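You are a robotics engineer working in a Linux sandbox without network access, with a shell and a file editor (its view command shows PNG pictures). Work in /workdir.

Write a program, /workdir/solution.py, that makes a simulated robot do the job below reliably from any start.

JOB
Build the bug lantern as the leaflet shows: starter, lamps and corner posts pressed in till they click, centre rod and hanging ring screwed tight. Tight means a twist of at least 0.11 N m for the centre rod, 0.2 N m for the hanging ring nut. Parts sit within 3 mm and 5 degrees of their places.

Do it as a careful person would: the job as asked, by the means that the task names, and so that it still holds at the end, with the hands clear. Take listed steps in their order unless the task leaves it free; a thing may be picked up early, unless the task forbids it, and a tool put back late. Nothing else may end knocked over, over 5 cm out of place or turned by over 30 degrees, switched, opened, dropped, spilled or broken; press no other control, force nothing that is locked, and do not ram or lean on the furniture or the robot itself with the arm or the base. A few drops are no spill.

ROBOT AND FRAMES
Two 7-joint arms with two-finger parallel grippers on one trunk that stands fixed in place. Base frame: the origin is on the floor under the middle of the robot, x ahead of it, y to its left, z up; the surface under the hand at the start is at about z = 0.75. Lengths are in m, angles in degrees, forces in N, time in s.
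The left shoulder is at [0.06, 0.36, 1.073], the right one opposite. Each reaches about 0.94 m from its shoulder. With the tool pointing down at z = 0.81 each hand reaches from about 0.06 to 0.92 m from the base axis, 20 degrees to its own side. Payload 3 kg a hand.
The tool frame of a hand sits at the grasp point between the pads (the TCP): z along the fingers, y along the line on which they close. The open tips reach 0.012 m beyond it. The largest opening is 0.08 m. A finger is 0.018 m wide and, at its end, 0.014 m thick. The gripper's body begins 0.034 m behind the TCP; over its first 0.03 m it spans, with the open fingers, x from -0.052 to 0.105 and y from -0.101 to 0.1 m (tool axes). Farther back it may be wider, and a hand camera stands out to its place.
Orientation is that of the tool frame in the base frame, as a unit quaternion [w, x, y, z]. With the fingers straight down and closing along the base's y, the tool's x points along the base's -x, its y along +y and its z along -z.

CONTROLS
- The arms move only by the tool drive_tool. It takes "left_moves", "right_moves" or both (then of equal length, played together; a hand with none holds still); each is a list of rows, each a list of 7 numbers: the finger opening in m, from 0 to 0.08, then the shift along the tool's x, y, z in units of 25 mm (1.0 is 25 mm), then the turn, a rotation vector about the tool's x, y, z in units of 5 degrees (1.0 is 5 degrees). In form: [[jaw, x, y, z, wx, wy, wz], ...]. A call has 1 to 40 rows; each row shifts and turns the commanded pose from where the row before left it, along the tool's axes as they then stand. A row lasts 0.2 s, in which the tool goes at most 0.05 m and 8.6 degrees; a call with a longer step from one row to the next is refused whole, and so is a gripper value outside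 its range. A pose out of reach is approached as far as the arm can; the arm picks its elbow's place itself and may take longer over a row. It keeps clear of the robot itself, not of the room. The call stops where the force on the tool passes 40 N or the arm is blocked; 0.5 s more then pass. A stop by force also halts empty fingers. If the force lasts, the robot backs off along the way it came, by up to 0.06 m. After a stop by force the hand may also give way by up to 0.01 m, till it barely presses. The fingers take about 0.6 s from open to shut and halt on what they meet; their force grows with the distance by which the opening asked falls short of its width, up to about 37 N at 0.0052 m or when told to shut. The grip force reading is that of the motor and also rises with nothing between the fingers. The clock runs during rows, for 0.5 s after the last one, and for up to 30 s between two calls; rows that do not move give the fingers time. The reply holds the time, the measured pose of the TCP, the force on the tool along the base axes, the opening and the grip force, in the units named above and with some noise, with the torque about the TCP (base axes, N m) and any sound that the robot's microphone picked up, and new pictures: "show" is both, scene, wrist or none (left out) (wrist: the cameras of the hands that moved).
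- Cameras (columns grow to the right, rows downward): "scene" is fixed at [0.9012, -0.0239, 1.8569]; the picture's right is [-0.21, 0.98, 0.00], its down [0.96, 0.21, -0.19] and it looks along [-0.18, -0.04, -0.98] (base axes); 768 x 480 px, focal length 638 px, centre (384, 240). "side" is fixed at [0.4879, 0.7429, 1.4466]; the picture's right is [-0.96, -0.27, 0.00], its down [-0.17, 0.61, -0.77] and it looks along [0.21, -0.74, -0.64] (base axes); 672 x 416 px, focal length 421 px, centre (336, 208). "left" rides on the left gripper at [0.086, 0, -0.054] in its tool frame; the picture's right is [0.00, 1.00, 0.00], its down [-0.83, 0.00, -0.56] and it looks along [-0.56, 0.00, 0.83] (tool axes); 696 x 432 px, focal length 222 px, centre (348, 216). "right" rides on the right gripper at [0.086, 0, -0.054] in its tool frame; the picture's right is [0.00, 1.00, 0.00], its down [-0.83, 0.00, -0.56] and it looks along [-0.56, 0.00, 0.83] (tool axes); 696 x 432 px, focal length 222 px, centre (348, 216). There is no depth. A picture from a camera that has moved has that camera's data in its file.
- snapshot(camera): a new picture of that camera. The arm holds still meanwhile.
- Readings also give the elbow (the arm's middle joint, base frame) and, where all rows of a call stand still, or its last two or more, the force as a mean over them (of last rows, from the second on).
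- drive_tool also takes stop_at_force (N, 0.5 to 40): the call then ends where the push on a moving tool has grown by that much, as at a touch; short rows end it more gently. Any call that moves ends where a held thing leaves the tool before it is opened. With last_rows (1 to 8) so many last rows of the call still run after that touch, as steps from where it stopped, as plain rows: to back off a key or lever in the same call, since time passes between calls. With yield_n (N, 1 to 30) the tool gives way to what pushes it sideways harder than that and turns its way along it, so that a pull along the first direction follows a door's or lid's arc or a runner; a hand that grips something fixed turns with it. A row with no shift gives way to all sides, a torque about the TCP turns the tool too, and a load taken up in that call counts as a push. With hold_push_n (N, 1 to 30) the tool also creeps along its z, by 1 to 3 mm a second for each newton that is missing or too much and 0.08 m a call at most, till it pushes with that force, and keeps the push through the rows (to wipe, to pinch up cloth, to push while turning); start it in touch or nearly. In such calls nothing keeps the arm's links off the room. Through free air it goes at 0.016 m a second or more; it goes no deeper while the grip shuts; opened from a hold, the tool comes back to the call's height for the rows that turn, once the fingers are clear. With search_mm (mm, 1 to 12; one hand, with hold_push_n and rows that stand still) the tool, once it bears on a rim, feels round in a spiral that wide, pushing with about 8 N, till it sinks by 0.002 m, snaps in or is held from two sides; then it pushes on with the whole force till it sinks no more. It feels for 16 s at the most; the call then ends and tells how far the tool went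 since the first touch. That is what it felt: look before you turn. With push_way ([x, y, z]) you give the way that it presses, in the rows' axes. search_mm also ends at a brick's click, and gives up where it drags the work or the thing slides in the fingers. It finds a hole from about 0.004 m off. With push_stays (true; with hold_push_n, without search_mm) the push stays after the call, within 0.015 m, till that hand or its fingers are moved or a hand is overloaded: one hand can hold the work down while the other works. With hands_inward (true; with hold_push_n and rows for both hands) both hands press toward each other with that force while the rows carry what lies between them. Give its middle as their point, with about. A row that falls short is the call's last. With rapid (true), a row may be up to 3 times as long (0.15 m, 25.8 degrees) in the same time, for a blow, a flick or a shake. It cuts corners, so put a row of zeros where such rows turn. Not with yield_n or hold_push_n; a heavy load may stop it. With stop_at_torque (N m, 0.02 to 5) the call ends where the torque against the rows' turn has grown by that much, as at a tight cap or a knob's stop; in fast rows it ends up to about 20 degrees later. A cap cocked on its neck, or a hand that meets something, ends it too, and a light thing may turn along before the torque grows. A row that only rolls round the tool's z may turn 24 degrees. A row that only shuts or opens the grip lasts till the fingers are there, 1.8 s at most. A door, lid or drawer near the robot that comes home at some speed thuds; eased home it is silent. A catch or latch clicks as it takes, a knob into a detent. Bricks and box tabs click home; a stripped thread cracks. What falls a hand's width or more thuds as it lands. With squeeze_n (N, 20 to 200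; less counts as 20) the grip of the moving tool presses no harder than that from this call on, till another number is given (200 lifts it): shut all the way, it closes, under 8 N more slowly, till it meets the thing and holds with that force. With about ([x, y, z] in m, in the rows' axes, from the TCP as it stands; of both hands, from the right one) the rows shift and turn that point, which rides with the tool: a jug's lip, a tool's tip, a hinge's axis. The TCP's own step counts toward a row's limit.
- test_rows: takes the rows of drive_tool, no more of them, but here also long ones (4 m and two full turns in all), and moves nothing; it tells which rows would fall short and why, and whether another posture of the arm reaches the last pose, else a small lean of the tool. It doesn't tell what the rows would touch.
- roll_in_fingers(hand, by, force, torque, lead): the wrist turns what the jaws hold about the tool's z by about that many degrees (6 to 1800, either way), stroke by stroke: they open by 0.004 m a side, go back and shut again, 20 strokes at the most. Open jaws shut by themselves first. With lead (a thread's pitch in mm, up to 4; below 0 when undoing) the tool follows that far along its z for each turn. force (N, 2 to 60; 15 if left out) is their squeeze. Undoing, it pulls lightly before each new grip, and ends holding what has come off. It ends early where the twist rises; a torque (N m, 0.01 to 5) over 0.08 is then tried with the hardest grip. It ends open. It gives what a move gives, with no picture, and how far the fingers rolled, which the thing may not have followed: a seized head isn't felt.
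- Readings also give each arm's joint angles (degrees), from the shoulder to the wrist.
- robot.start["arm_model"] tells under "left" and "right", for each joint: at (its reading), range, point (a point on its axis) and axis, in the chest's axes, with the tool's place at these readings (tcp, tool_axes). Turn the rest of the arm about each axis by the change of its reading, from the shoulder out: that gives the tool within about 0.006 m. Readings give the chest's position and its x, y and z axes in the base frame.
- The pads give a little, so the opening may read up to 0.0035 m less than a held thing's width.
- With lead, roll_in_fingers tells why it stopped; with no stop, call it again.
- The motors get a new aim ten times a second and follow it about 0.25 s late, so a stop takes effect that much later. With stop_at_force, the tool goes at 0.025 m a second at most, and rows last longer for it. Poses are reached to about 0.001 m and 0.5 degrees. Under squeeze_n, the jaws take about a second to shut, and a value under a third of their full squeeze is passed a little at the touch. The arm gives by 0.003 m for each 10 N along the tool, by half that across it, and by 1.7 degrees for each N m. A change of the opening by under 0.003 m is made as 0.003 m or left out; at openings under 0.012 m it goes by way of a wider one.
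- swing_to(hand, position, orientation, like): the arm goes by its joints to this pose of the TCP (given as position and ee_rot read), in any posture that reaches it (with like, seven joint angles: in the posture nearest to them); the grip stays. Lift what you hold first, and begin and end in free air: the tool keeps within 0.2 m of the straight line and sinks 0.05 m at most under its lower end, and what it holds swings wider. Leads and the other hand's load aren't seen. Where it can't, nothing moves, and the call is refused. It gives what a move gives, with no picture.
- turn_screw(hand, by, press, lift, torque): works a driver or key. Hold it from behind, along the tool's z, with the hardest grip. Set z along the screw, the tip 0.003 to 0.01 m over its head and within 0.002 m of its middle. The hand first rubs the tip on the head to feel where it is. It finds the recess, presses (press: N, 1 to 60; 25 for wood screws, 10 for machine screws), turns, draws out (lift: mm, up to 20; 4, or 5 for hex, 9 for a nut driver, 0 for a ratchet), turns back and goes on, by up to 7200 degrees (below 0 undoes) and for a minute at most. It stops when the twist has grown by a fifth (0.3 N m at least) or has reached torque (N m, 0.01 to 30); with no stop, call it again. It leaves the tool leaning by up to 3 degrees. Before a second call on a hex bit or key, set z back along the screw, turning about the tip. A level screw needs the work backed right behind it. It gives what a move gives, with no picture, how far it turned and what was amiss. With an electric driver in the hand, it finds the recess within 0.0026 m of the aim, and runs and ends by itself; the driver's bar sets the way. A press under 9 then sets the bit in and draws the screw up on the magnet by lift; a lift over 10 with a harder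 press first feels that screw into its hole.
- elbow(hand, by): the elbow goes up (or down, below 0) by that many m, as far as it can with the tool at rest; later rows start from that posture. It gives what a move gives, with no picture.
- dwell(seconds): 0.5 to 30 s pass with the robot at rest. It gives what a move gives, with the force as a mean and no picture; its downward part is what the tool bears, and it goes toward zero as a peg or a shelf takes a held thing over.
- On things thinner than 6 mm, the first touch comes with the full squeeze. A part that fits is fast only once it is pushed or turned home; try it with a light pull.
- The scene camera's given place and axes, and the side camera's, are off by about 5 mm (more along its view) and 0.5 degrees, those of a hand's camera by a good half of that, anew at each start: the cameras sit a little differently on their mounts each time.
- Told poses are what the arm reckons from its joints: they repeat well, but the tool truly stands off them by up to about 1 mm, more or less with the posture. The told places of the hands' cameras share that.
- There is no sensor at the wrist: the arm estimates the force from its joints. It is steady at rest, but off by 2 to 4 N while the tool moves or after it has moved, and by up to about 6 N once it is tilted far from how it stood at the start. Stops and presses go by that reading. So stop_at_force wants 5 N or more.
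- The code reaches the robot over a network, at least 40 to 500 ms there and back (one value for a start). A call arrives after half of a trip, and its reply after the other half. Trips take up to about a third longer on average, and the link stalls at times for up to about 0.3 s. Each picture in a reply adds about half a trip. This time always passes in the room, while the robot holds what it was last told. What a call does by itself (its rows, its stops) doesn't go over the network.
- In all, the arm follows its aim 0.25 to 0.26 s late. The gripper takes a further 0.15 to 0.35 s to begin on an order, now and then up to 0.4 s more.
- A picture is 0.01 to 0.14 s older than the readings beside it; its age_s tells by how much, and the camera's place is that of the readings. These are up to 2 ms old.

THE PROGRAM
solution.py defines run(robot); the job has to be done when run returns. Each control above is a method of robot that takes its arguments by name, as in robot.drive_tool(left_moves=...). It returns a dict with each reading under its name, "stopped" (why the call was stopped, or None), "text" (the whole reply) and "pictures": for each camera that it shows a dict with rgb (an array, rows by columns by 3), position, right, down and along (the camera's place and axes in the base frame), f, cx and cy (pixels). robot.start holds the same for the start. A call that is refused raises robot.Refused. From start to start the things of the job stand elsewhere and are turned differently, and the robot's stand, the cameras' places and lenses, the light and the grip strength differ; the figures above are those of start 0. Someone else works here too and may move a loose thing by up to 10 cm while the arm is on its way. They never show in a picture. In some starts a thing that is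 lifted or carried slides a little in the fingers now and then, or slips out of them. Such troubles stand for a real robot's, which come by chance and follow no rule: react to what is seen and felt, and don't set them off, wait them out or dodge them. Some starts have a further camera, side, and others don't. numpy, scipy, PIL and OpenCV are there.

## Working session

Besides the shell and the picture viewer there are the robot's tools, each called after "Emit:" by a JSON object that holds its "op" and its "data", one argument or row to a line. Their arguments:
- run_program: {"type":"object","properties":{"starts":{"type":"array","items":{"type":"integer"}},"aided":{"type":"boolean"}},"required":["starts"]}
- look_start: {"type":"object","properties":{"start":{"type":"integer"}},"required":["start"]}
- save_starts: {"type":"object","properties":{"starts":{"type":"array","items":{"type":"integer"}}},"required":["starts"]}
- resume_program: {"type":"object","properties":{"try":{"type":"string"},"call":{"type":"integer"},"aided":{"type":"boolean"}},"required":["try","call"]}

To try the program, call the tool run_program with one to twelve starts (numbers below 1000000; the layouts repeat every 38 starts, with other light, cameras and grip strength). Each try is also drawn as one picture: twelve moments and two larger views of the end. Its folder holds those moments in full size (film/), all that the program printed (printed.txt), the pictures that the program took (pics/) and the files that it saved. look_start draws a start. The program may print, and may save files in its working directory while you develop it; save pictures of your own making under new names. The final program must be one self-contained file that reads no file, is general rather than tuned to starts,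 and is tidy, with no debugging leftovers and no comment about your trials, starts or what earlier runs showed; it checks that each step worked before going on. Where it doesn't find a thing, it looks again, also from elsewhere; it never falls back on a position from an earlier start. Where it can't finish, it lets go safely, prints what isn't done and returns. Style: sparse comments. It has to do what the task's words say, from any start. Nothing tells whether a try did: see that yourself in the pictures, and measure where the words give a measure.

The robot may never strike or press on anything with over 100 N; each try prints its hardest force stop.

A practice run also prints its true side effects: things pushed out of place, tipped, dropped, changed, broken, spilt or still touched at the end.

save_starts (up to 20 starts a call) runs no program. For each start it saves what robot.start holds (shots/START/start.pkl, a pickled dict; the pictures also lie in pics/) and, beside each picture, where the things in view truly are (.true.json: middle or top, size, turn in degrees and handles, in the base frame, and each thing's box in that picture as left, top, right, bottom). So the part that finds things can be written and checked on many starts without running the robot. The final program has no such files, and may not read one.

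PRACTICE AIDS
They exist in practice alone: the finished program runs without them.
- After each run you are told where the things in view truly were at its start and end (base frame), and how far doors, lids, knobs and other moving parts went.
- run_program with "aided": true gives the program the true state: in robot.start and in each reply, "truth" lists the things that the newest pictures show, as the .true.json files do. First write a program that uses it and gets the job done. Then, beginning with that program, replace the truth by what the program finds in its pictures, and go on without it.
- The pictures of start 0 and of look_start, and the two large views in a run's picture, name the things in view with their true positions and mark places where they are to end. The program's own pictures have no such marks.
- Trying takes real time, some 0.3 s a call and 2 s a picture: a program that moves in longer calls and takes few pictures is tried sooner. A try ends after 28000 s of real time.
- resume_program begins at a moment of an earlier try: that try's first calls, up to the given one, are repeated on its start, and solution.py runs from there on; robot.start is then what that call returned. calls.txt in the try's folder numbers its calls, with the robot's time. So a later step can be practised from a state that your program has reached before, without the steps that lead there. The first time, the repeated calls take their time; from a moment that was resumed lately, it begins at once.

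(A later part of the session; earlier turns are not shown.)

```bash
cd /workdir; cat src/f_job.py
```

```text
# ---------------------------------------------------------------- the job

STEPS = {'centre rod': 1, 'starter': 1, 'lamp': 2, 'wire grid': 2, 'corner post': 4, 'guard panel': 4, 'roof': 1,
         'hanging ring': 1}
AREA, TRAY_AREA, LEAFLET_AREA = (560, 1000, -600, 640), (620, 860, -500, 600), (880, 1150, -300, 400)
LOOKOUTS = ((650, 280), (800, 330), (730, 90))

# How far a part may have slid in the fingers, along and round the tool's axes: hardly, a little, a lot.
SLIDES = ([1.2, 0.4, 1.2, 0.6, 1.2, 0.6], [4, 0.7, 6, 1, 7, 1], [6, 2, 8, 6, 14, 8])


def around(pose):
    x, y = pose[:2, 3]
    return x - 150, x + 150, y - 150, y + 150


class Job(Planner):
    def __init__(self, robot):
        names = ['base', 'rack', 'tray', 'leaflet'] + [name for name, count in STEPS.items() for _ in range(count)]
        super().__init__([Hand(robot, 'left'), Hand(robot, 'right')], [Thing(KINDS[name]) for name in names])
        self.robot, self.wholes, self.shaken = robot, {}, False
        for (holder, name), slots in SLOTS.items():
            for part, slot in zip(self.all(name), slots):
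                part.holder, part.place = getattr(self, holder), slot

    def all(self, name):
        return [part for part in self.parts if part.kind.name == name]

    # ------------------------------------------------------------ seeing

    def whole(self, thing):
        """The thing's kind, with whatever stands in it as part of its shape."""
        contents = [(part.kind.shape, part.place) for part in self.parts if part.holder is thing]
        key = [place.tobytes() for _, place in contents]
        if contents and self.wholes.get(thing, (None,))[0] != key:
            self.wholes[thing] = key, replace(thing.kind, shape=joined([(thing.kind.shape, UP)] + contents))
        return self.wholes[thing][1] if contents else thing.kind.fallen if thing.fallen else thing.kind

    def look(self, hand):
        view = hand.look()
        view.blockers += self.other(hand).bodies()
        log_view(self, hand, view)  # dev
        return view

    def refit(self, thing, views):
        """Corrects the pose of a resting thing from the pictures. Returns how well it shows there."""
        pose, credit = track(self.whole(thing), thing.pose, views, self.bodies(thing))
        if thing is self.rack and credit < GOOD:  # the plates may lean in their slots
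            bare = track(thing.kind, thing.pose, views, [body for body in self.bodies() if body[0] is not RACK])
            pose, credit = max(bare, (pose, credit), key=lambda found: found[1])
        log_fit(self, thing, pose, credit)  # dev
        if credit > CREDIT:
            thing.put(self.grounded(thing, pose, 4, 3) if thing.fallen else pose)
        return credit

    def showing(self, part, views):
        """How well a part shows in its seat or slot."""
        plays = [(1.2, 1.2, 0.8)] + [(3, 1.2, 3)] * (part.holder is self.rack and part.kind.plate)
        others = self.bodies(part)
        credit = max(settle(part.kind, part.pose, [view], others, *play)[1] for view in views for play in plays)
        note('  showing', part.kind.name, '%.2f' % credit, versus(part.kind, part.pose))  # dev
        return credit

    @staticmethod
    def right_way_up(thing, pose):
        """Both ends of some parts look the same. The top is the upper end, or else the one that toppled away."""
        was = thing.pose if thing.known else pose
        toppled = (apply(pose, thing.kind.shape.middle) - was[:3, 3]) * [1, 1, 0] * (abs(was[2, 2]) > 0.7)
        thing.tumbled |= bool(abs(pose[2, 2]) < 0.7)
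        upward = was[:3, 2] + toppled / 100
        return max((pose @ S for S in thing.kind.turns), key=lambda T: round(T[:3, 2] @ upward, 1))

    def seek(self, thing, views, region=AREA, least=CREDIT, tries=3):
        """Searches the pictures for a thing that shows better than `least`. Returns whether it was found."""
        kind, others = self.whole(thing), self.bodies(thing)
        rivals = [self.rack, self.tray] if thing in (self.rack, self.tray) else self.all(kind.name)
        taken, best = [t.pose for t in rivals if t is not thing and t.known], (None, least)
        holders = (self.base, self.rack, self.tray) if thing.fallen else ()
        homes = [(holder, seat) for holder in holders for seat in self.vacancies(kind, holder)]
        hints = [holder.pose @ seat for holder, seat in homes] + ([thing.pose] if thing.fallen and thing.known else [])
        hints = [T for T in hints if region[2] < T[1, 3] < region[3]]
        for _ in range(tries):
            pose, credit = search(kind, views, region, others, taken, hints)
            if pose is not None and thing is self.base:
                A, B = sorted((pose @ S for S in HALVES), key=lambda T: thing.known and apart(T, thing.pose)[1])
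                about_turn = contrast(kind.shape, A, B, views, others) < -0.25 * thing.known
                pose, credit = settle(kind, B if about_turn else A, views, others, 1)
            log_fit(self, thing, pose, credit, 'seek')  # dev
            best = (pose, credit) if credit > best[1] else best
            if best[1] > (SURE if kind.plate else GOOD + 0.05):
                break
        if best[0] is None:
            return False
        pose = self.right_way_up(thing, best[0])
        thing.put(pose if thing.fallen else self.grounded(thing, pose))
        self.refit(thing, views)
        for holder, slot in homes:
            if holder is not self.base and alike(kind, thing.pose, holder.pose @ slot, 7, 16):
                thing.holder, thing.place, thing.fallen = holder, slot, False
        return True

    def look_from(self, hand, x, y, height=240, way=-X):
        shoulder = hand.arm.points[0][:2]
        reach = np.array([x, y]) - shoulder
        hand.jaw = hand.jaw if hand.part else 80
        self.travel(hand, pointing([*(shoulder + reach * min(1, 725 / np.linalg.norm(reach))), TABLE + height], way, 0))
        return self.look(hand)

    def look_round(self, offset=0.0):
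        views = []
        for hand in self.hands:
            if not hand.part:
                views += [self.look_from(hand, x + offset, self.middle + hand.side * (y + offset)) for x, y in LOOKOUTS]
                self.park(hand)
        return views

    def survey(self):
        first = [View(self.robot.start['pictures'][hand.name], hand.camera, hand.gap) for hand in self.hands]
        for view in first:
            calibrate([view])
        if self.seek(self.base, first, tries=1):
            self.middle = self.base.pose[1, 3]
        views = self.look_round() + first
        if not self.seek(self.base, views):
            self.require(self.base)
        for hand in self.hands:
            calibrate([view for view in views if view.source is hand.camera], self.base.pose)
        self.refit(self.base, views)
        log_mounts(self)  # dev
        roof, = self.all('roof')
        self.seek(roof, views)
        for thing in (self.rack, self.tray):
            if not self.seek(thing, views, TRAY_AREA):
                self.require(thing)
        self.middle = (self.rack.pose[1, 3] + self.tray.pose[1, 3]) / 2
        self.seek(self.leaflet, views, LEAFLET_AREA)
        loose = [roof] + self.all('lamp') + self.all('starter') + self.all('hanging ring')
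        for part in [part for part in loose if not self.seek(part, views)]:
            self.find(part)

    def tune(self, hand):
        """Calibrates the hand's camera on the base, seen from all round."""
        x, y = self.base.pose[:2, 3]
        views = [self.look_from(hand, x, y, height, way) for way, height in ((-X, 190), (Y, 120), (X, 190), (-Y, 120))
                 if hand.arm.solve(pointing([x, y, TABLE + height], way, 0)[None])[1][0] < 1]
        self.confirm(self.base, views[-1:])
        calibrate(views, self.base.pose)
        log_mounts(self)  # dev
        self.park(hand)

    def look_about(self, hand, thing):
        x, y = thing.pose[:2, 3]
        stands = [(-40, -70, -X), (30, 70, -X), (-20, 20, hand.side * Y), (-20, -20, -hand.side * Y)]
        return [self.look_from(hand, x + dx, y + dy, 240, way) for dx, dy, way in stands[:4 if thing.fallen else 2]]

    def find(self, thing, least=CREDIT):
        """Looks for a thing round its last place, and then all over the table. Returns whether it was found."""
        if thing.known:
            hand = min(self.hands, key=lambda h: (bool(h.part), h.side * (self.middle - thing.pose[1, 3])))
            views, enough = self.look_about(hand, thing), max(least, GOOD - 0.1)
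            if self.seek(thing, views, around(thing.pose), enough):
                return True
            if thing not in self.parts and self.refit(thing, views) > enough:
                return True
        return any(self.seek(thing, self.look_round(offset), AREA, least) for offset in (-30, 30))

    def require(self, thing):
        if not self.find(thing):
            thing.place = None if thing in self.parts else thing.place
            raise Missing(f'the {thing.kind.name} is nowhere to be seen')

    def look_again(self, part):
        """Finds a part afresh. One that stood in a slot or seat is taken to be there unless it shows elsewhere."""
        holder, place, part.fallen = part.holder, part.place, part.holder is None and part in self.parts
        self.require(holder or part)
        x, y = part.pose[:2, 3]
        if holder and self.showing(part, [self.look_from(self.hands[int(y < self.middle)], x, y, 270)]) < GOOD:
            part.fallen = True
            if not self.find(part, GOOD) or alike(part.kind, part.pose, holder.pose @ place, 7, 10):
                part.holder, part.place, part.fallen = holder, place, False

    def confirm(self, thing, views):
        """Makes sure that a thing is still where it was seen, and finds it if it is not."""
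        outer = thing.holder or thing
        before, credit = outer.pose, self.refit(outer, views)
        if credit < GOOD or (thing is not outer and self.showing(thing, views) < GOOD):
            least = max(credit + 0.05, GOOD - 0.1 if outer in self.parts else CREDIT)
            if not self.seek(outer, views, around(before), least, 1) and credit < outer.least:
                self.require(outer)
                outer.least *= 0.85 if alike(outer.kind, before, outer.pose, 3, 3) else 1
                raise Setback(f'the {outer.kind.name} was not where it had been')
        if not alike(outer.kind, before, outer.pose, 15, 15):
            raise Setback(f'the {outer.kind.name} had moved')

    def sight(self, hand, views):
        """Measures how the part lies in the fingers."""
        part, best = hand.part, (0.15, hand.part.pose, 0)
        shape, others = part.kind.shape, self.bodies(part)
        for k, sigma in enumerate(SLIDES):
            if k < 2 or best[0] < 0.45:
                pose, quality, _ = fit(shape, hand.pose @ hand.taken, views, others, sigma, hand.pose)
                log_sight(self, hand, k, pose, quality)  # dev
                best = max(best, (quality - 0.05 * k, pose, k), key=lambda f: f[0])
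        slide = untwist(inv(hand.pose) @ best[1] @ inv(hand.taken))
        slide[1::2] *= 0.35 if part.kind.plate and best[2] < 2 else 1  # the pads keep a plate in their plane
        part.place = twist(slide) @ hand.taken
        hand.taken = part.place if best[2] else hand.taken
        hand.grip = replace(hand.grip, tool=inv(part.place))

    def register(self, view, thing):
        """Corrects the view's own pose so that it shows the thing where the other hand's camera saw it."""
        seen, credit = settle(self.whole(thing), thing.pose, [view], self.bodies(thing), 1.5, 0.5)
        note('  watcher', untwist(inv(thing.pose) @ seen), round(credit, 2))  # dev
        if credit > CREDIT:
            view.tool = thing.pose @ inv(seen) @ view.tool

    def measure(self, hand, watcher, holder):
        """Measures the held part and its future holder against each other."""
        own, *side = (self.look(h) for h in (hand, watcher) if h)
        if hand.part.kind.shape is ROOF:  # it hides the lantern from its own hand's camera
            self.sight(hand, [own])
            for view in side:
                self.register(view, hand.part)
                self.confirm(holder, [view])
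        else:
            self.confirm(holder, [own])
            for view in side:
                self.register(view, holder)
            self.sight(hand, [own] + side)

    # ------------------------------------------------------------ moving

    def travel(self, hand, goal):
        path = self.route(hand, goal)
        if path is None:
            self.park(self.other(hand))
            path = self.route(hand, goal)
        if path is None:
            self.failed.append((hand, goal))
            raise Setback(f'the {hand.name} hand has no free way')
        hand.move(*path, still=2)
        if apart(hand.pose, goal)[0] > 6:
            hand.swing(goal)

    def park(self, hand):
        path = self.route(hand, pointing([500, self.middle / 2 + hand.side * 500, TABLE + 290], -X, 0), 0.0)
        if path:
            hand.move(*path)

    def watcher(self, worker, goals):
        """Brings the other hand's camera to where it sees the lantern from the side. Returns that hand, or None."""
        hand, centre = self.other(worker), self.base.pose[:3, 3]
        ways = [apply(turn(Z, -hand.side * angle), -X) for angle in (60, 85, 35, 110)]
        stands = [pointing(centre + r * way + 200 * Z, way, 30) for r in (230, 290) for way in ways]
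        work, crosswise = worker.arm.solve(np.array(goals), worker.joints)[0], unit(goals[0][:2, 1])

        def drawback(stand):
            offset = (stand[:3, 3] - centre)[:2]
            away = apart(stand, hand.pose)[0] > 25
            return 0.5 / (abs(unit(offset) @ crosswise) + 0.2) + np.linalg.norm(offset) / 200 + 0.3 * away

        for stand in sorted(stands, key=drawback):
            joints, miss = hand.arm.solve(stand[None])
            if miss[0] < 1 and self.arm_room(worker, goals, work, (stand, joints[0])) > 35:
                if apart(stand, hand.pose)[0] < 25:
                    return hand
                path = self.route(hand, stand)
                if path:
                    hand.jaw = 80
                    hand.move(*path, still=2)
                    return hand
        self.park(hand)
        return None

    # ------------------------------------------------------------ taking

    def hover(self, hand, part, grip):
        over = above(grip.at(part.pose), HOVER)
        hand.jaw = 80 if room(skin_of(self.bodies()), over, 80) > 8 else grip.opening
        self.travel(hand, over)
        return self.look(hand)

    def approach(self, hand, part, grip):
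        log_pick(self, hand, part, grip)  # dev
        views = [self.hover(hand, part, grip)]
        if part.holder is None and track(self.whole(part), part.pose, views, self.bodies(part))[1] < GOOD + 0.05:
            views = self.look_about(hand, part) + [self.hover(hand, part, grip)]
< truncated lines 290-332 >
...else self.shut_on(hand, grip))):
            note('bad grip', hand.jaw, hand.gap)  # dev
            hand.open(grip.opening)
            hand.lift(HOVER)
            self.look_again(part)
            raise Setback(f'the jaws missed the {name}')
        self.failed.pop()
        self.take(hand, part, grip, hand.pose if grip.path else goal)

    def hand_over(self, giver, grip, pose):
        taker, part, back = self.other(giver), giver.part, shift(0, 0, -90)
        note('HAND OVER', part.kind.name, giver.name, grip_text(grip), brief(pose))  # dev
        self.travel(giver, pose @ giver.grip.tool)
        self.sight(giver, [self.look(giver)])
        taker.jaw, path = 80, self.route(taker, part.pose @ grip.tool @ back, 15)
        self.failed.append((taker, pose @ grip.tool))
        if path is None:
            raise Setback(f'the {taker.name} hand has no free way')
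        taker.move(*path, still=2)
        self.sight(giver, [self.look(giver), self.look(taker)])
        goal = part.pose @ grip.tool
        if not apart_on(part.kind, giver.grip, grip):
            raise Setback(f'the {part.kind.name} has shifted in the fingers')
        taker.open(grip.opening)
        taker.move(goal @ shift(0, 0, -35))
        if taker.move(goal, stop_at_force=10) or not self.shut_on(taker, grip):
            taker.open(grip.opening)
            taker.move(goal @ back)
            raise Setback(f'the {taker.name} hand missed the {part.kind.name}')
        self.failed.pop()
        self.take(taker, part, grip, goal)
        taker.source, giver.part = giver.source, None
        giver.open(giver.grip.opening)
        giver.move(giver.pose @ back)
        self.park(giver)

    def drag(self, hand, part, grip):
        goal = grip.at(part.pose)
        stages = dragged(goal, grip.drag)
        hand.open(grip.opening)
        hand.move(above(goal, 45 if grip.path else 20))
        if not grip.path:
            hand.lower(goal, 12, 0)
            pressing = above(hand.pose, -BEARING)
            hand.move(pressing, *[T @ pressing for T in stages], stride=5)
            hand.move(shift(-30 * unit(hand.pose[:2, 2]), 70) @ hand.pose)
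        elif hand.lower(goal, 0, 2.5, 8) < 2.5:
            hand.move(part.pose @ grip.path[-1], stop_at_force=12)
            hand.move(shift(-4 * unit(np.array(grip.drag))) @ hand.pose)
            hand.lift(70)
        else:
            hand.lift(70)
            self.failed.append((hand, goal))
        part.put(stages[-1] @ part.pose)
        note('DRAGGED', np.round(grip.drag), versus(part.kind, part.pose))  # dev
        self.require(part)

    def let_go(self, hand, holder=None):
        hand.part.put(hand.part.pose, holder)
        hand.part = None
        hand.open(hand.grip.release)

    def lay_down(self, hand):
        """Moves the held part to a resting place from which it is easier to take."""
        part = hand.part
        hand.lift(max(0, 30 + self.floor(part, hand.source) - self.floor(part, part.pose)))
        self.sight(hand, [self.look(hand)])
        pose = self.laying(hand)
        if pose is None:
            self.failed.clear()
            raise Setback(f'there is no place to lay the {part.kind.name}')
        goal = pose @ hand.grip.tool
        note('LAY', part.kind.name, brief(pose))  # dev
        self.travel(hand, above(goal, 25))
        self.sight(hand, [self.look(hand)])
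        goal = pose @ hand.grip.tool
        hand.move(above(goal, 12))
        hand.lower(goal, 0, 3)
        self.let_go(hand)
        part.put(self.grounded(part, pose, 100, 30))
        hand.open(hand.grip.opening)
        hand.lift(60)
        self.require(part)

    # ------------------------------------------------------------ fitting

    def line_up(self, hand, watcher, placing):
        """Brings the held part just over its seat. Returns the tool's pose for letting go."""
        part = hand.part
        for _ in range(3):
            self.measure(hand, watcher, placing.holder)
            goal = above(placing.holder.pose @ placing.seat, placing.early) @ inv(part.place)
            if not self.placings(hand, part, [hand.grip], placing.holder, [placing.seat])[0]:
                raise Setback(f'the {part.kind.name} has shifted in the fingers')
            sideways, angle = np.linalg.norm((goal - hand.pose)[:2, 3]), apart(goal, hand.pose)[1]
            note('  line up', (goal - hand.pose)[:3, 3], round(angle, 1))  # dev
            over = above(goal, part.kind.depth + 8 - placing.early)
            hand.move(over, still=2)
            if max(apart(over, hand.pose)) > 3:
                self.failed.append((hand, goal))
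                raise Setback(f'the seat of the {part.kind.name} is out of reach')
            if sideways < 2.5 and angle < 2:
                break
        return goal

    @staticmethod
    def enter(hand, goal, placing, fastening):
        """Lowers the held part into its seat and makes it fast there. Returns whether that worked."""
        part, clicks, idle = hand.part, hand.clicks, hand.force
        beyond, slack = 0 if placing.early else 3, 5 if fastening == 'press' else min(2.7, 0.55 * part.kind.depth)
        short = hand.lower(goal, beyond, slack)
        note('  lowered', round(short, 1))  # dev
        if short > slack and hand.clicks == clicks:
            hand.feel()
            short = hand.lower(above(hand.pose, (goal - hand.pose)[2, 3]), beyond, slack)
            note('  felt', round(short, 1), (hand.pose - goal)[:2, 3])  # dev
        if short > slack:
            return False
        if fastening == 'press':
            hand.press(clicks, idle)
            note('  pressed', hand.clicks - clicks)  # dev
            return hand.clicks > clicks or hand.tug()
        if fastening == 'screw':
            hand.move(*[spun(above(hand.pose, -1), part.pose[:3, 3], Z, -a) for a in np.linspace(0, FIRST_TURN, 13)])
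        return True

    def turn_over(self, hand):
        """Takes the held part's other end to be its foot."""
        hand.part.place = hand.taken = hand.part.place @ hand.part.kind.turns[-1]
        hand.grip = replace(hand.grip, tool=inv(hand.taken))
        self.failed.clear()

    def insert(self, hand, placing):
        part, kind, holder = hand.part, hand.part.kind, placing.holder
        fastening = kind.fastening if holder is self.base else 'loose'
        end = placing.seat @ turn(Z, -FIRST_TURN * (fastening == 'screw'))
        goals = [holder.pose @ seat @ inv(part.place) for seat in (placing.seat, end)]
        log_placing(self, hand, placing)  # dev
        self.travel(hand, above(goals[0], kind.depth + 20))
        watcher = self.watcher(hand, goals) if holder is self.base else None
        for _ in range(3):
            goal = self.line_up(hand, watcher, placing)
            if self.enter(hand, goal, placing, fastening):
                break
            hand.lift(max(8, (goal - hand.pose)[2, 3] + kind.depth + 8))
        else:
            self.failed.append((hand, goal))
            if kind.shape is POST and part.tumbled:
                self.turn_over(hand)
            raise Setback(f'the {kind.name} does not go in')
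        self.let_go(hand, holder)
        part.place, part.turned, part.twists = end, FIRST_TURN, ()
        hand.lift(45)
        if self.showing(part, [self.look(h) for h in (hand, watcher) if h]) < CREDIT:
            self.look_again(part)
        part.done = part.holder is self.base and fastening != 'screw'
        note('DONE' if part.holder is self.base else 'BACK', kind.name)  # dev

    def centre_on(self, hand, part):
        """Looks at the lantern from the opposite side as well, so that the camera's errors cancel out."""
        first = self.base.pose
        hand.roll(STROKE)
        self.confirm(part, [self.look(hand)])
        hand.roll(-STROKE)
        note('  two sides', (first - self.base.pose)[:3, 3])  # dev
        self.base.put(shift((first - self.base.pose)[:3, 3] / 2) @ self.base.pose)

    def run_down(self, hand, part):
        """Turns the held part stroke by stroke until it is nearly home."""
        while True:
            angle = min(STROKE, FREE_RUN - part.turned)
            part.turned += angle
            hand.roll(angle)
            if part.turned >= FREE_RUN:
                return
            part.put(part.pose, self.base)
            hand.open(16 if part.kind.shape is ROD else 44)
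            hand.drive([np.r_[0, 0, PITCH * STROKE / 360, 0, 0, 0]])
            hand.roll(-STROKE)
            hand.open(0)
            part.put(part.pose, hand)

    @staticmethod
    def snug(hand, part, span):
        """Turns the held part on in small steps. The twist is what the torque drops by as the jaws open."""
        for _ in range(int(span / NUDGE)):
            hand.open(0)
            part.turned += NUDGE
            hand.move(spun(hand.pose, hand.pose[:3, 3], Z, -NUDGE), still=2)
            held = hand.torque[2]
            hand.open(hand.grip.release)
            part.twists += (held - hand.torque[2],)
            note('  TWIST', part.turned, round(part.twists[-1], 2), dev_turns())  # dev
            if part.tight:
                part.done = True
                return

    def tighten(self, part):
        """Screws a started part on. The rod's tip is too thin for the last turn, so that is done at its hub."""
        running, (top, hub, *_) = part.turned < FREE_RUN, part.kind.spots
        if running:
            spot, leans, span = top, [0], STROKE
        elif part.kind.shape is ROD:
            spot, leans, span = hub, [45, -45, 52, -52], 3 * NUDGE
        else:
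            spot, leans, span = top, [0], 6 * NUDGE
        hand, grip = self.wrench(part, spot, leans, span)
        self.park(self.other(hand))
        self.approach(hand, part, grip)
        if running:
            self.centre_on(hand, part)
        self.seize(hand, part, grip)
        try:
            if running:
                self.run_down(hand, part)
            else:
                self.snug(hand, part, span)
        finally:
            self.let_go(hand, self.base)
            sunk = min(THREAD, PITCH * part.turned / 360)
            part.place = above(part.kind.seats[0], -sunk) @ turn(Z, yaw_of(part.place))
            hand.lift(45)

    def draw_in_base(self):
        """Slides the base to the near end of the gap between the trays, where both hands reach all of it."""
        middle = (self.rack.pose[:3, 3] + self.tray.pose[:3, 3]) / 2
        pose = self.base.pose
        goal = shift(middle[0] - 55, middle[1], pose[2, 3]) @ turn(Z, 90 * round(yaw_of(pose) / 90))
        hands = self.hands if np.linalg.norm((goal - pose)[:2, 3]) > 20 else ()
        ways = [(hand, g) for hand in hands for g in self.picks(hand, self.base)]
        if not ways:
            return
        hand, grip = min(ways, key=lambda way: way[1].cost)
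        self.approach(hand, self.base, grip)
        self.seize(hand, self.base, grip)
        end = goal @ inv(self.base.place)
        try:
            hand.move(shift((hand.pose - end)[0, 3], 0, 0) @ end, end, stride=12)
        finally:
            self.let_go(hand)
            self.base.put(self.grounded(self.base, self.base.pose))
            hand.lift(60)
        self.confirm(self.base, [self.look(hand)])

    def put_in(self, hand, holder):
        """Sets the held part into the base or the rack. Returns whether there was a way to."""
        placing, = self.placings(hand, hand.part, [hand.grip], holder)
        if placing:
            self.insert(hand, placing)
        return bool(placing)

    def carry_on(self, hand):
        """Fits the held part, or moves it on to where it is easier to take."""
        if not self.put_in(hand, self.base):
            meeting = self.meeting(hand)
            if meeting:
                self.hand_over(hand, *meeting)
            elif not self.put_in(hand, self.rack):
                self.lay_down(hand)

    def advance(self, name):
        """Takes the next step toward fitting the parts of this name."""
        parts = [part for part in self.all(name) if not part.done]
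        for hand in self.hands:
            if hand.part:
                return self.carry_on(hand)
        if parts[0].holder is self.base:
            return self.tighten(parts[0])
        if not any(part.known for part in parts):
            self.require(parts[0])
        way = self.choose_pick([part for part in parts if part.known])
        if way is None:
            self.failed.clear()
            for part in [part for part in parts if part.holder is None] or parts[:1]:
                self.look_again(part)
            raise Setback(f'there is no way to take the {name}')
        part, hand, grip = way
        self.approach(hand, part, grip)
        (self.drag if grip.drag else self.seize)(hand, part, grip)

    def take_stock(self):
        """After a setback: looks for what has left the fingers."""
        for hand in self.hands:
            hand.drive([], 2)
            part = hand.part
            if part and hand.gap < 1.2:
                part.put(part.pose)
                hand.part, part.fallen = None, True
                hand.open(30)
                self.require(part)

    def persist(self, step, done=lambda: True, setbacks=14):
        for _ in range(40):
            try:
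                if self.shaken:
                    self.take_stock()
                    self.shaken = False
                step()
                if done():
                    return
            except (Setback, self.robot.Refused) as setback:
                note(f'SETBACK: {setback}')  # dev
                self.shaken, setbacks = True, setbacks - (4 if isinstance(setback, Missing) else 1)
                if setbacks <= 0:
                    raise
        raise Setback('a step does not come to an end')

    def build(self):
        self.persist(self.survey, setbacks=6)
        self.persist(self.draw_in_base)
        for hand in self.hands:
            self.persist(lambda: self.tune(hand))
        for name, count in STEPS.items():
            self.persist(self.draw_in_base)
            for left in reversed(range(count)):
                self.persist(lambda: self.advance(name), lambda: sum(not part.done for part in self.all(name)) <= left)

    def withdraw(self):
        for hand in self.hands:
            with contextlib.suppress(Setback, self.robot.Refused):
                if hand.part and not self.put_in(hand, self.rack):
                    self.lay_down(hand)
            with contextlib.suppress(Setback, self.robot.Refused):
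                if hand.part:
                    hand.lower(above(hand.pose, TABLE + 15 - hand.pose[2, 3]), 0, 3)
                    self.let_go(hand)
                self.park(hand)


def run(robot):
    job = Job(robot)
    try:
        job.build()
    except (Setback, robot.Refused) as setback:
        undone = [part.kind.name for part in job.parts if not part.done]
        print(f'Stopped: {setback}. Not fitted: {", ".join(undone)}.')
    job.withdraw()
```

```bash
cd /workdir; sed -n 282,336p src/f_job.py; cat src/d_hand.py
```

```text
        self.travel(hand, over)
        return self.look(hand)

    def approach(self, hand, part, grip):
        log_pick(self, hand, part, grip)  # dev
        views = [self.hover(hand, part, grip)]
        if part.holder is None and track(self.whole(part), part.pose, views, self.bodies(part))[1] < GOOD + 0.05:
            views = self.look_about(hand, part) + [self.hover(hand, part, grip)]
        self.confirm(part, views)

    @staticmethod
    def shut_on(hand, grip):
        """Shuts the jaws. Returns whether they stand as far apart as the part is wide."""
        with contextlib.suppress(Setback):
            hand.open(0)
        width = grip.spot.width
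        return max(0.55 * width, width - 4.2) < hand.gap < width + 1.8 + abs(grip.skew) / 6

    def pinch(self, hand, part, grip):
        """Takes a fallen plate by an edge and swings it up. Unless it then lies flat in the jaws, it is set back."""
        stages = [part.pose @ stage for stage in grip.path[1:]]
        hand.move(stages[0], stride=6)
        self.shut_on(hand, grip)
        if hand.gap < 1.2:
            return False
        with contextlib.suppress(Setback):
            hand.move(*stages[1:], above(stages[-1], 10), stride=6, still=2)
        note('  pinched', hand.gap)  # dev
        if hand.gap > 5:
            hand.move(*stages[::-1], stride=6, stop_at_force=12)
            return False
        return hand.gap > 1.2

    @staticmethod
    def take(hand, part, grip, goal):
        error = twist(untwist(inv(hand.pose) @ goal) * [1, 0, 1, 0, 1, 0])
        hand.source, hand.taken = part.pose, error @ inv(grip.tool)
        hand.part, hand.grip = part, Grip(inv(hand.taken), grip.spot, 0.0)
        part.place, part.holder, part.fallen = hand.taken, hand, False

    def seize(self, hand, part, grip):
        goal, name = grip.at(part.pose), part.kind.name
        if not any(self.ranked(hand, [grip], part, lift=lift) for lift in (0, 2)):
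            raise Setback(f'the {name} lies otherwise than it seemed to')
        self.failed.append((hand, goal))
        if hand.falls_short([above(goal, 45), goal]):
            raise Setback(f'the {name} is out of reach')
        hand.open(grip.opening)
        hand.move(above(goal, 45))
        arrived = hand.lower(goal, 0, 2.5, 8) < 2.5
        if not (arrived and (self.pinch(hand, part, grip) if grip.path else self.shut_on(hand, grip))):
            note('bad grip', hand.jaw, hand.gap)  # dev
            hand.open(grip.opening)
            hand.lift(HOVER)
            self.look_again(part)


# ---------------------------------------------------------------- arms and hands

class Setback(Exception):
    """A step did not go as planned."""


class Missing(Setback):
    """A search of the whole table came to nothing."""


class Arm:
    """One arm's kinematics, for many postures at once."""

    def __init__(self, start, name):
        model = start['arm_model'][name]
        chest = frame(1000 * np.array(start['chest position']), *start['chest axes'])
        self.zero = np.array(model['at'], float)
        self.points = apply(chest, 1000 * np.array(model['point']))
        self.axes = unit(np.array(model['axis']) @ chest[:3, :3].T)
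        self.tool = chest @ frame(1000 * np.array(model['tcp']), *model['tool_axes'])
        self.low, self.high = (np.array(model['range']) + [9, -9]).T
        self.low[3] = 34

    def forward(self, joints):
        """The tool's pose, and a point and the direction of each joint's axis."""
        R, t, points, axes = np.tile(np.eye(3), (len(joints), 1, 1)), np.zeros((len(joints), 3)), [], []
        for p, a, angle in zip(self.points, self.axes, np.radians(joints - self.zero).T[:, :, None, None]):
            points.append(R @ p + t)
            axes.append(R @ a)
            K = np.cross(np.eye(3), a)
            R = R @ (np.eye(3) + np.sin(angle) * K + (1 - np.cos(angle)) * K @ K)
            t = points[-1] - R @ p
        T = np.tile(np.eye(4), (len(joints), 1, 1))
        T[:, :3, :3], T[:, :3, 3] = R, t
        return T @ self.tool, np.stack(points, 1), np.stack(axes, 1)

    def guess(self, goals):
        reach = goals[:, :3, 3] - 200 * goals[:, :3, 2] - self.points[0]
        joints = np.tile([0.0, 30, 0, 80, 0, 70, 0], (len(goals), 1))
        joints[:, 0] = np.degrees(np.arctan2(reach[:, 1], reach[:, 0])) * np.sign(self.axes[0, 2])
        T, _, axes = self.forward(joints)
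        rest = Rotation.from_matrix(goals[:, :3, :3] @ T[:, :3, :3].transpose(0, 2, 1)).as_quat()
        roll = 2 * np.degrees(np.arctan2((rest[:, :3] * axes[:, 6]).sum(1), rest[:, 3]))
        middle = (self.low[6] + self.high[6]) / 2
        joints[:, 6] = np.clip(middle + wrap(roll - middle), self.low[6], self.high[6])
        return joints

    def solve(self, goals, joints=None):
        """Joint angles for the goals, and by how much the tool then misses each."""
        joints = self.guess(goals) if joints is None else np.tile(joints, (len(goals), 1))
        for _ in range(30):
            T, points, axes = self.forward(joints)
            swing = Rotation.from_matrix(goals[:, :3, :3] @ T[:, :3, :3].transpose(0, 2, 1)).as_rotvec()
            error = np.hstack([goals[:, :3, 3] - T[:, :3, 3], 300 * swing])
            if abs(error).max() < 0.05:
                break
            J = np.concatenate([np.cross(axes, T[:, None, :3, 3] - points), 300 * axes], 2)
            for _ in range(2):
                pull = np.linalg.solve(J.transpose(0, 2, 1) @ J + 100 * np.eye(6), error[..., None])
                step = np.degrees(J @ pull)[..., 0]
                J = J * ~((joints <= self.low) & (step < 0) | (joints >= self.high) & (step > 0))[..., None]
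            step /= np.maximum(1, abs(step).max(1, keepdims=True) / 15)
            joints = np.clip(joints + step, self.low, self.high)
        return joints, np.linalg.norm(error, axis=1)

    def knuckles(self, joints):
        """Middles of balls of radius LINK that cover the wrist and the forearm."""
        T, points, axes = self.forward(joints)
        wrist, back = points[:, 5], unit(points[:, 3] - points[:, 5])
        balls = [wrist + d * back + s * axes[:, 5] for d in (0, 90, 180, 280) for s in (-40, 40)]
        return np.stack(balls + [(wrist + T[:, :3, 3] - 207 * T[:, :3, 2]) / 2], 1)


class Hand:
    def __init__(self, robot, name):
        self.robot, self.name, self.side = robot, name, 1 if name == 'left' else -1
        self.arm, self.camera, self.jaw = Arm(robot.start, name), Camera(), 80.0
        self.part = self.grip = self.source = self.taken = None
        self.clicks = 0
        self.read(robot.start)

    def read(self, reply):
        w, x, y, z = reply[self.name + '_ee_rot']
        axes = Rotation.from_quat([x, y, z, w]).as_matrix().T
        self.pose = frame(1000 * np.array(reply[self.name + '_position']), *axes)
        self.joints = np.array(reply[self.name + '_joint angles'])
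        self.gap = 1000 * reply[self.name + '_finger_gap']
        self.force = np.array(reply[self.name + '_wrist_force'])
        self.torque = np.array(reply[self.name + '_torque'])
        self.stopped = reply['stopped'] or ''
        self.clicks += 'snap' in str(reply.get('heard'))

    def rows(self, poses, stride=45.0):
        rows, here = [], self.pose
        for goal in poses:
            d = untwist(inv(here) @ goal)
            count = int(max(np.linalg.norm(d[:3]) / stride, np.linalg.norm(d[3:]) / 8.2)) + 1
            rows += [np.r_[d[:3] @ turn(d[3:], k / count)[:3, :3], d[3:]] / count for k in range(count)]
            here = goal
        return rows

    def scaled(self, rows):
        jaw = min(float(self.jaw), 80) / 1000
        return {self.name + '_moves': [[jaw, *(row / [25, 25, 25, 5, 5, 5]).tolist()] for row in rows]}

    def drive(self, rows, still=0, **options):
        """Plays the rows. Returns whether a stop that was asked for ended them."""
        rows = list(rows) + [np.zeros(6)] * still
        for first in range(0, len(rows), 40):
            self.read(self.robot.drive_tool(**self.scaled(rows[first:first + 40]), **options))
            if 'left the tool' in self.stopped or (self.stopped and not options):
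                raise Setback(f'the {self.name} hand {self.stopped}')
            if self.stopped:
                return True
        return False

    def move(self, *poses, stride=45.0, still=0, **options):
        return self.drive(self.rows(poses, stride), still, **options)

    def lift(self, height):
        self.move(above(self.pose, height), still=2)

    def roll(self, angle):
        count = int(abs(angle) / 23) + 1
        self.drive([np.r_[np.zeros(5), angle / count]] * count)

    def lower(self, goal, beyond, slack, force=6):
        """Comes down to the goal or until something bears. Returns how far above the goal it ended."""
        for _ in range(4):
            before = self.pose[2, 3]
            stopped = self.move(above(goal, -beyond), stop_at_force=force)
            if not stopped or self.pose[2, 3] - goal[2, 3] < slack or before - self.pose[2, 3] < 1:
                break
        return self.pose[2, 3] - goal[2, 3]

    def feel(self):
        """Feels round for the opening that the held part stands over."""
        self.drive([], 6, hold_push_n=9, search_mm=5, push_way=(-self.pose[2, :3]).tolist())

    def press(self, clicks, idle):
        """Pushes straight down, giving way sideways, until there has been a further click."""
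        start, pushed = self.pose[:3, 3], np.zeros(3)
        while self.clicks == clicks and pushed[2] > -45:
            spare = 39 - np.linalg.norm(self.force)
            step = np.r_[np.clip(0.15 * (self.force - idle)[:2], -1, 1), -9 if spare < 2 else -min(3, spare / 2.5)]
            pushed += step
            if self.move(shift(step) @ self.pose, stop_at_force=40):
                return
        self.move(shift(self.pose[:3, 3] - start - pushed) @ self.pose)

    def tug(self):
        """Whether the held part stays where it is under a light pull."""
        self.drive([], 2)
        before = self.pose[2, 3]
        self.lift(4)
        rise = self.pose[2, 3] - before
        note('  tug', round(rise, 2))  # dev
        self.lift(-4)
        return rise < 1.5

    def swing(self, goal):
        x, y, z, w = Rotation.from_matrix(goal[:3, :3]).as_quat().tolist()
        position, like = (goal[:3, 3] / 1000).tolist(), self.arm.solve(goal[None])[0][0].tolist()
        self.read(self.robot.swing_to(hand=self.name, position=position, orientation=[w, x, y, z], like=like))
        self.drive([], 2)

    def falls_short(self, poses):
        rows = self.rows(poses)
        return len(rows) <= 40 and 'short by' in self.robot.test_rows(**self.scaled(rows))['text']

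    def open(self, width):
        self.jaw = width
        self.drive([], 1)

    def look(self):
        view = View(self.robot.snapshot(camera=self.name)['pictures'][self.name], self.camera, self.gap)
        self.pose = view.tool
        return view

    def bodies(self):
        return [(BODY, self.pose)] + finger_bodies(self.pose, self.gap)
```

```bash
cd /workdir; sed -n 1,290p src/e_plan.py
```

```text
# ---------------------------------------------------------------- planning

THREAD, PITCH = 6.0, 1.0
FIRST_TURN, STROKE, NUDGE = 60.0, 180.0, 20.0
FREE_RUN = 360 * THREAD / PITCH - NUDGE
HOVER, BEARING = 55.0, 2.5
ASKEW = (0, 12, 24, 35, 45, 52, 57, 60, 63)
PARTNERS = {}


@dataclass(eq=False)
class Thing:
    """Its place is in the frame of its holder (a hand or another thing) if it has one; None while it is lost."""
    kind: Kind
    place: np.ndarray = None
    holder: object = None
    done: bool = False
    fallen: bool = False  # it may lie any way, also on other things
    tumbled: bool = False  # its ends may have been swapped
    turned: float = 0.0
    least: float = CREDIT  # the credit below which it is taken to be gone
    twists: tuple = ()

    @property
    def pose(self):
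        return self.place if self.holder is None else self.holder.pose @ self.place

    @property
    def known(self):
        return self.place is not None and (not isinstance(self.holder, Thing) or self.holder.known)

    @property
    def tight(self):
        """Whether the last twists that it took show it to be tight; the fewer they are, the more they must show."""
        return any(np.mean(self.twists[-n:]) > self.kind.tight * (1 + 0.55 / np.sqrt(n))
                   for n in range(2, len(self.twists) + 1))

    def put(self, pose, holder=None):
        self.holder, self.place = holder, pose if holder is None else inv(holder.pose) @ pose


@dataclass(eq=False)
class Grip:
    tool: np.ndarray  # in the part's frame
    spot: Spot
    cost: float
    skew: float = 0.0  # the jaws come at the part turned by this, and square it up as they shut
    spare: float = 12.0  # how much wider than the part they stand
    path: tuple = ()  # eight poses that the tool goes through first
    drag: tuple = None  # x, y and angle by which the fingertips only slide the part along

    def at(self, pose):
        tool = pose @ (self.path[0] if self.path else self.tool)
        return spun(tool, tool[:3, 3], Z, self.skew) if self.skew else tool

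    @property
    def opening(self):
        return min(80.0, self.spot.width + self.spare + abs(self.skew) / 2.5)

    @property
    def release(self):
        return self.spot.width + 6


@dataclass(eq=False)
class Placing:
    """seat is the part's pose in the holder's frame; the hand lets go when the part is `early` mm above it."""
    holder: Thing
    seat: np.ndarray
    early: float
    cost: float


@functools.cache
def hand_volume(gap):
    """The boxes of the fingers and those of the rest of the hand."""
    fingers = np.array(FINGER_BOXES) + [0, 0, gap / 2, gap / 2, 0, 0]
    mirrored = fingers[:, [0, 1, 3, 2, 4, 5]] * [1, 1, -1, -1, 1, 1]
    return np.vstack([fingers, mirrored]), np.array(HAND_BOXES) + [-2, 2] * 3


def room(points, tool, gap, most=12.0):
    """How far the hand at this pose stays from the points, up to `most`."""
    local = tool[:3, :3].T.astype(np.float32) @ points.T - (tool[:3, 3] @ tool[:3, :3]).astype(np.float32)[:, None]
    local = local[:, (local[2] < 11 + most) & (abs(local[0]) < 116 + most) & (abs(local[1]) < 106 + most)]
    fingers, body = hand_volume(round(gap))
    for boxes, p in ((fingers, local[:, abs(local[0]) < 10 + most]), (body, local[:, local[2] < most - 32])):
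        x, y, z = (np.maximum(boxes[:, 2 * k, None] - p[k], p[k] - boxes[:, 2 * k + 1, None]) for k in range(3))
        most = np.maximum(np.maximum(x, y), z).min(initial=most)
    return float(most)


def headroom(tool, gap):
    """The heights of the fingers and of the rest of the hand above the table."""
    return [(boxes.reshape(-1, 3, 2) * tool[2, :3, None]).min(2).sum(1).min() + tool[2, 3] - TABLE
            for boxes in hand_volume(round(gap))]


def pointing(target, way, lean):
    """A pose at the target whose camera and wrist lie toward the horizontal direction `way`."""
    return shift(target) @ turn(Z, np.degrees(np.arctan2(way[1], way[0]))) @ turn(Y, lean) @ turn(X, 180)


def dragged(tool, move):
    """The stages of a shift along x and y with a turn about the tool, as transforms in the base frame."""
    return [shift(s * move[0], s * move[1], 0) @ spun(UP, tool[:3, 3], Z, s * move[2]) for s in np.arange(1, 9) / 8]


def all_grips(kind, pose=UP):
    level = np.cross(Z, pose[:3, 2]) @ pose[:3, :3]
    levelled = turn(Z, np.degrees(np.arctan2(level[1], level[0])) if np.linalg.norm(level) > 0.3 else 0)
    leans = [turn(Y, lean) @ turn(X, 180) for lean in (*range(-180, 180, 15), -127, -53, -10, 10, 53, 127)]
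    return [Grip(shift(spot.x, 0, spot.z) @ (levelled if spot.spins is ROUND else UP) @ spin @ lean, spot, spot.cost)
            for spot in kind.spots for spin in spot.spins for lean in leans]


def rims(shape, pose):
    """For each edge of a plate: a frame at the middle of its underside, with y along the plate's upper normal and z
    toward the opposite edge; its length; and how far off that edge is."""
    half, normal = shape.high.max(0) - shape.middle, pose[:3, 1] * np.sign(pose[2, 1] + 1e-9)
    for k, sign in itertools.product((0, 2), (1, -1)):
        inward = sign * pose[:3, k]
        middle = apply(pose, shape.middle) - half[k] * inward - 1.5 * normal
        yield frame(middle, np.cross(normal, inward), normal, inward), 2 * half[2 - k], 2 * half[k]


def scoop(edge, span, depth, askew):
    """How a hand that is askew to a plate pinches its edge, with one pad reaching `depth` under it, and swings it up
    until it lies flat between the pads. Returns the tool's poses and the opening."""
    sin, cos = np.sin(np.radians(askew)), np.cos(np.radians(askew))
    gap = (6 + depth * sin) / cos
    under = edge @ shift(0, 0, 1) @ turn(X, askew) @ shift(0, gap / 2, depth - 10)
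    hinge = edge @ shift(0, 0, span)
    swing = [apply(hinge @ turn(X, rise), [0, 0, -span]) - edge[:3, 3] for rise in np.linspace(0, askew, 7)]
    return [shift(way) @ under for way in (-(depth * cos + 7) * edge[:3, 2], *swing)], max(18, gap)


def standing(kind, grip, leeway):
    """How the part has to be tilted for the hand to stand it up with this grip; None if that cannot be done.
    With leeway the hand may let go so much higher, and lean so much farther."""
    for tilt in (0, kind.rights):
        pose = turn(unit(np.cross(Z, grip.tool[:3, 2])), tilt)
        tool = above(pose, TABLE - apply(pose, kind.shape.skin)[:, 2].min()) @ grip.tool
        fingers, body = headroom(tool, grip.release)
        if angle_between(tool[:3, 2], -Z) < 56 + leeway and max(2 - fingers, 8 - body) < leeway:
            return pose
    return None


def apart_on(kind, held, grip):
    """Whether the other hand can come to this grip on a held part, and the first draw back, without touching."""
    pairs = [(skin_of([(BODY, a.tool)] + finger_bodies(a.tool, a.opening)), b) for a, b in ((held, grip), (grip, held))]
    return room(kind.shape.skin, grip.tool, grip.opening) > 2 and all(
        room(points, g.tool @ shift(0, 0, -back), g.opening) > 9 for back in (0, 25, 50) for points, g in pairs)


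@functools.cache
def end_grips(kind):
    """The grips from either end. A grid's have to lean, for the hand to clear the rod."""
    ends, most = {S[2, 2] > 0: S for S in kind.turns}.values(), 31 if kind.shape is GRID else 1
    grips = [g for g in all_grips(kind) if angle_between(g.tool[:3, 2], -Z) < most and g.cost < 10]
    return [replace(g, tool=S @ g.tool) for g in grips for S in ends] if kind.long else []


def partners(kind, held, grips):
    """Those of the grips by which the other hand can take over a part that is held from the side."""
    for grip in grips:
        key = grip, *np.round(held.tool[:3] * [10, 10, 10, 0.2]).ravel()
        if key not in PARTNERS:
            PARTNERS[key] = (abs(grip.tool[:3, 2] @ held.tool[:3, 2]) < 0.65
                             and np.linalg.norm((grip.tool - held.tool)[:3, 3]) > 35 and apart_on(kind, held, grip))
        if PARTNERS[key]:
            yield grip


class Planner:
    def __init__(self, hands, things):
        self.hands, self.things, self.failed, self.middle = hands, things, [], 0.0
        self.base, self.rack, self.tray, self.leaflet, *self.parts = things

    def other(self, hand):
        return self.hands[hand is self.hands[0]]

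    def bodies(self, *without):
        return [(t.kind.shape, t.pose) for t in self.things if t.known and t not in without and t.holder not in without]

    def has_failed(self, hand, pose):
        """Whether the hand has come to grief at this pose, or over it."""
        return any(np.linalg.norm((T - pose)[:2, 3]) + apart(T, pose)[1] < 8 and -5 < (T - pose)[2, 3] < 130
                   for h, T in self.failed if h is hand)

    def strain(self, hand, tools, gaps, points, stroke=0.0, lean=64.0):
        """How awkward each pose is for the hand, coming down from above; infinite where it cannot be done."""
        leans = angle_between(tools[:, :3, 2], -Z)
        costs, upright = np.full(len(tools), np.inf), np.flatnonzero(leans < lean)
        if not len(upright):
            return costs
        keys = np.c_[tools[upright].reshape(-1, 16), gaps[upright]].round(2) + 0.0
        _, first, back = np.unique(keys, axis=0, return_index=True, return_inverse=True)
        poses, gaps = tools[upright[first]], gaps[upright[first]]
        joints, miss = hand.arm.solve(poses)
        end, balls = joints[:, 6] - hand.side * stroke, hand.arm.knuckles(joints)
        nearness = cKDTree(points).query(balls, distance_upper_bound=LINK + 30)[0]
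        links = np.minimum(nearness, balls[..., 2] - TABLE).min(1) - LINK
        margin = np.minimum(joints - hand.arm.low, hand.arm.high - joints)
        found = np.maximum(0, [15, 15, 15, 22, 15, 15, 15] - margin).sum(1) / 7
        found += abs(joints[:, 6] - hand.joints[6]) / 500 + np.maximum(0, -hand.side * poses[:, 1, 3] - 120) / 20
        found[(miss > 1) | (links < 0) | (end < hand.arm.low[6]) | (end > hand.arm.high[6])] = np.inf
        near = points[np.linalg.norm(points[:, :2] - poses[:, :2, 3].mean(0), axis=1) < 330]
        for i in np.flatnonzero(found < np.inf):
            fingers, body = headroom(poses[i], gaps[i])
            free = 0.0 if fingers < 1 or self.has_failed(hand, poses[i]) else min(body, 12.0)
            for height in (0, 14, 40):
                free = room(near, above(poses[i], height), gaps[i], free) if free > 0.5 else free
            found[i] += 6 / (free + 0.5) + 12 / (links[i] + 4) if free > 0.5 else np.inf
        costs[upright] = found[back.ravel()] + leans[upright] / 30 + np.maximum(0, leans[upright] - 50) / 5
        return costs

    @staticmethod
    def floor(part, pose):
        return apply(pose, part.kind.shape.skin)[:, 2].min() - TABLE

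    def reaches(self, part, skews=(18, -18, 30, -30)):
        """The grips on a resting part that come from above with level jaws and keep off its support."""
        pose, floor, grips = part.pose, self.floor(part, part.pose), []
        slant, extras = (0.3, (0, 4, 8, 11.5)) if part.fallen else (0.14, (0, 4))
        spares = (30,) * part.kind.plate + (12,) + (6,) * part.fallen
        for grip in all_grips(part.kind.fallen if part.fallen else part.kind, pose):
            tool = pose @ grip.tool
            if tool[2, 2] < -0.45 and abs(tool[2, 1]) < slant:
                finger = headroom(tool, grip.opening)[0]
                lift = max(0, floor + 2.2 - finger)
                turns = (0, *skews) if grip.spot.amid and abs(pose[2, 2]) < 0.2 else (0,)
                variants = itertools.product(extras if finger < floor + 8 else (0,), turns, spares)
                grips += [Grip(inv(pose) @ above(tool, lift + extra), grip.spot,
                               grip.cost + extra ** 2 / 12 + (skew / 9) ** 2 + 3 * spares.index(spare), skew, spare)
                          for extra, skew, spare in variants if lift + extra < 15]
        return grips

    def passable(self, hand, part, grips):
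        """Those of the grips for whose path the hand has room all the way."""
        grips = self.ranked(hand, grips, part)
        stages = np.reshape([part.pose @ T for g in grips for T in g.path[1::2]], (-1, 4, 4))
        costs = self.strain(hand, stages, np.repeat([g.opening for g in grips], 4), skin_of(self.bodies(part)))
        return [replace(g, cost=(g.cost + c) / 2 + 8) for g, c in zip(grips, costs.reshape(-1, 4).max(1)) if c < np.inf]

    def scoops(self, hand, part):
        """Grips that begin with a finger slipped under an edge of a fallen plate. The other fingertip may catch
        between the bars, unless it lies across them or on a rail."""
        pose, grips = part.pose, []
        for rim, length, span in rims(part.kind.shape, pose):
            if rim[2, 2] > 0.15 or abs(rim[2, 0]) > 0.6:
                continue
            places = np.linspace(-1, 1, 19) * (length / 2 - 4)
            for along, askew, depth in itertools.product(places, ASKEW, (12, 10, 8, 6.5)):
                edge, spot = rim @ shift(along, 0, 0), Spot(along, 0, 3, HALVES)
                path, opening = scoop(edge, span, depth, askew)
                if headroom(path[1], opening)[0] > self.ground(path[1][:3, 3], 8) + 1.2:
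                    catches = abs(rim[:3, 2] @ pose[:3, 0]) > 0.5 and abs(along) < length / 2 - 19
                    cost = abs(along) / 15 + max(0, abs(along) + 9 - length / 2) + 1.5 * (12 - depth)
                    cost += (1 + catches) * (askew / 18) ** 2 + max(0, askew - 55)
                    grips += [Grip(inv(pose) @ edge @ shift(0, 1.5, depth - 10) @ spin, spot, cost, spare=opening - 3,
                                   path=tuple(inv(pose) @ T @ spin for T in path)) for spin in HALVES]
        return self.passable(hand, part, grips)

    def shoves(self, hand, part):
        """Ways to push a fallen plate along, with a finger at its side, until a corner stands clear."""
        start, points, ways = part.pose, skin_of(self.bodies(part)), []
        for (rim, length, span), distance in itertools.product(rims(part.kind.shape, start), (18, 27, 38)):
            x, y, z = apply(inv(rim), points).T
            ahead = (abs(x) < length / 2 - 3) & (abs(y - 1.5) < 1.2) & (z > span) & (z < span + distance)
            if abs(rim[2, 2]) > 0.2 or ahead.any():
                continue
            way, places, grips = np.r_[unit(rim[:2, 2]), 0], np.linspace(-0.3, 0.3, 9) * length, []
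            for along, gap, aside, facing in itertools.product(places, (9, 14), (4, -4, 8, -8), (1, -1)):
                tool = pointing(apply(rim, [along, 1.5, 0]) - 14 * way, facing * way, 0)
                tool = tool @ shift(0, aside + np.sign(aside) * gap / 2, -4)
                path = tuple(inv(start) @ shift(s * way) @ tool for s in np.linspace(0, distance + 5, 8))
                grips.append(Grip(path[0], Spot(0, 0, gap - 12, HALVES), (tool[2, 3] - TABLE) / 5,
                                  path=path, drag=(*distance * way[:2], 0)))
            grips = sorted(self.passable(hand, part, grips), key=lambda g: g.cost)[:1]
            part.put(shift(distance * way) @ start)
            onward = [g.cost for _ in grips for g in self.prospects(hand, part, self.picks(hand, part))]
            ways += [replace(g, cost=g.cost + 40 + min(onward, default=300) / 2) for g in grips]
            part.put(start)
        return ways

    @staticmethod
```

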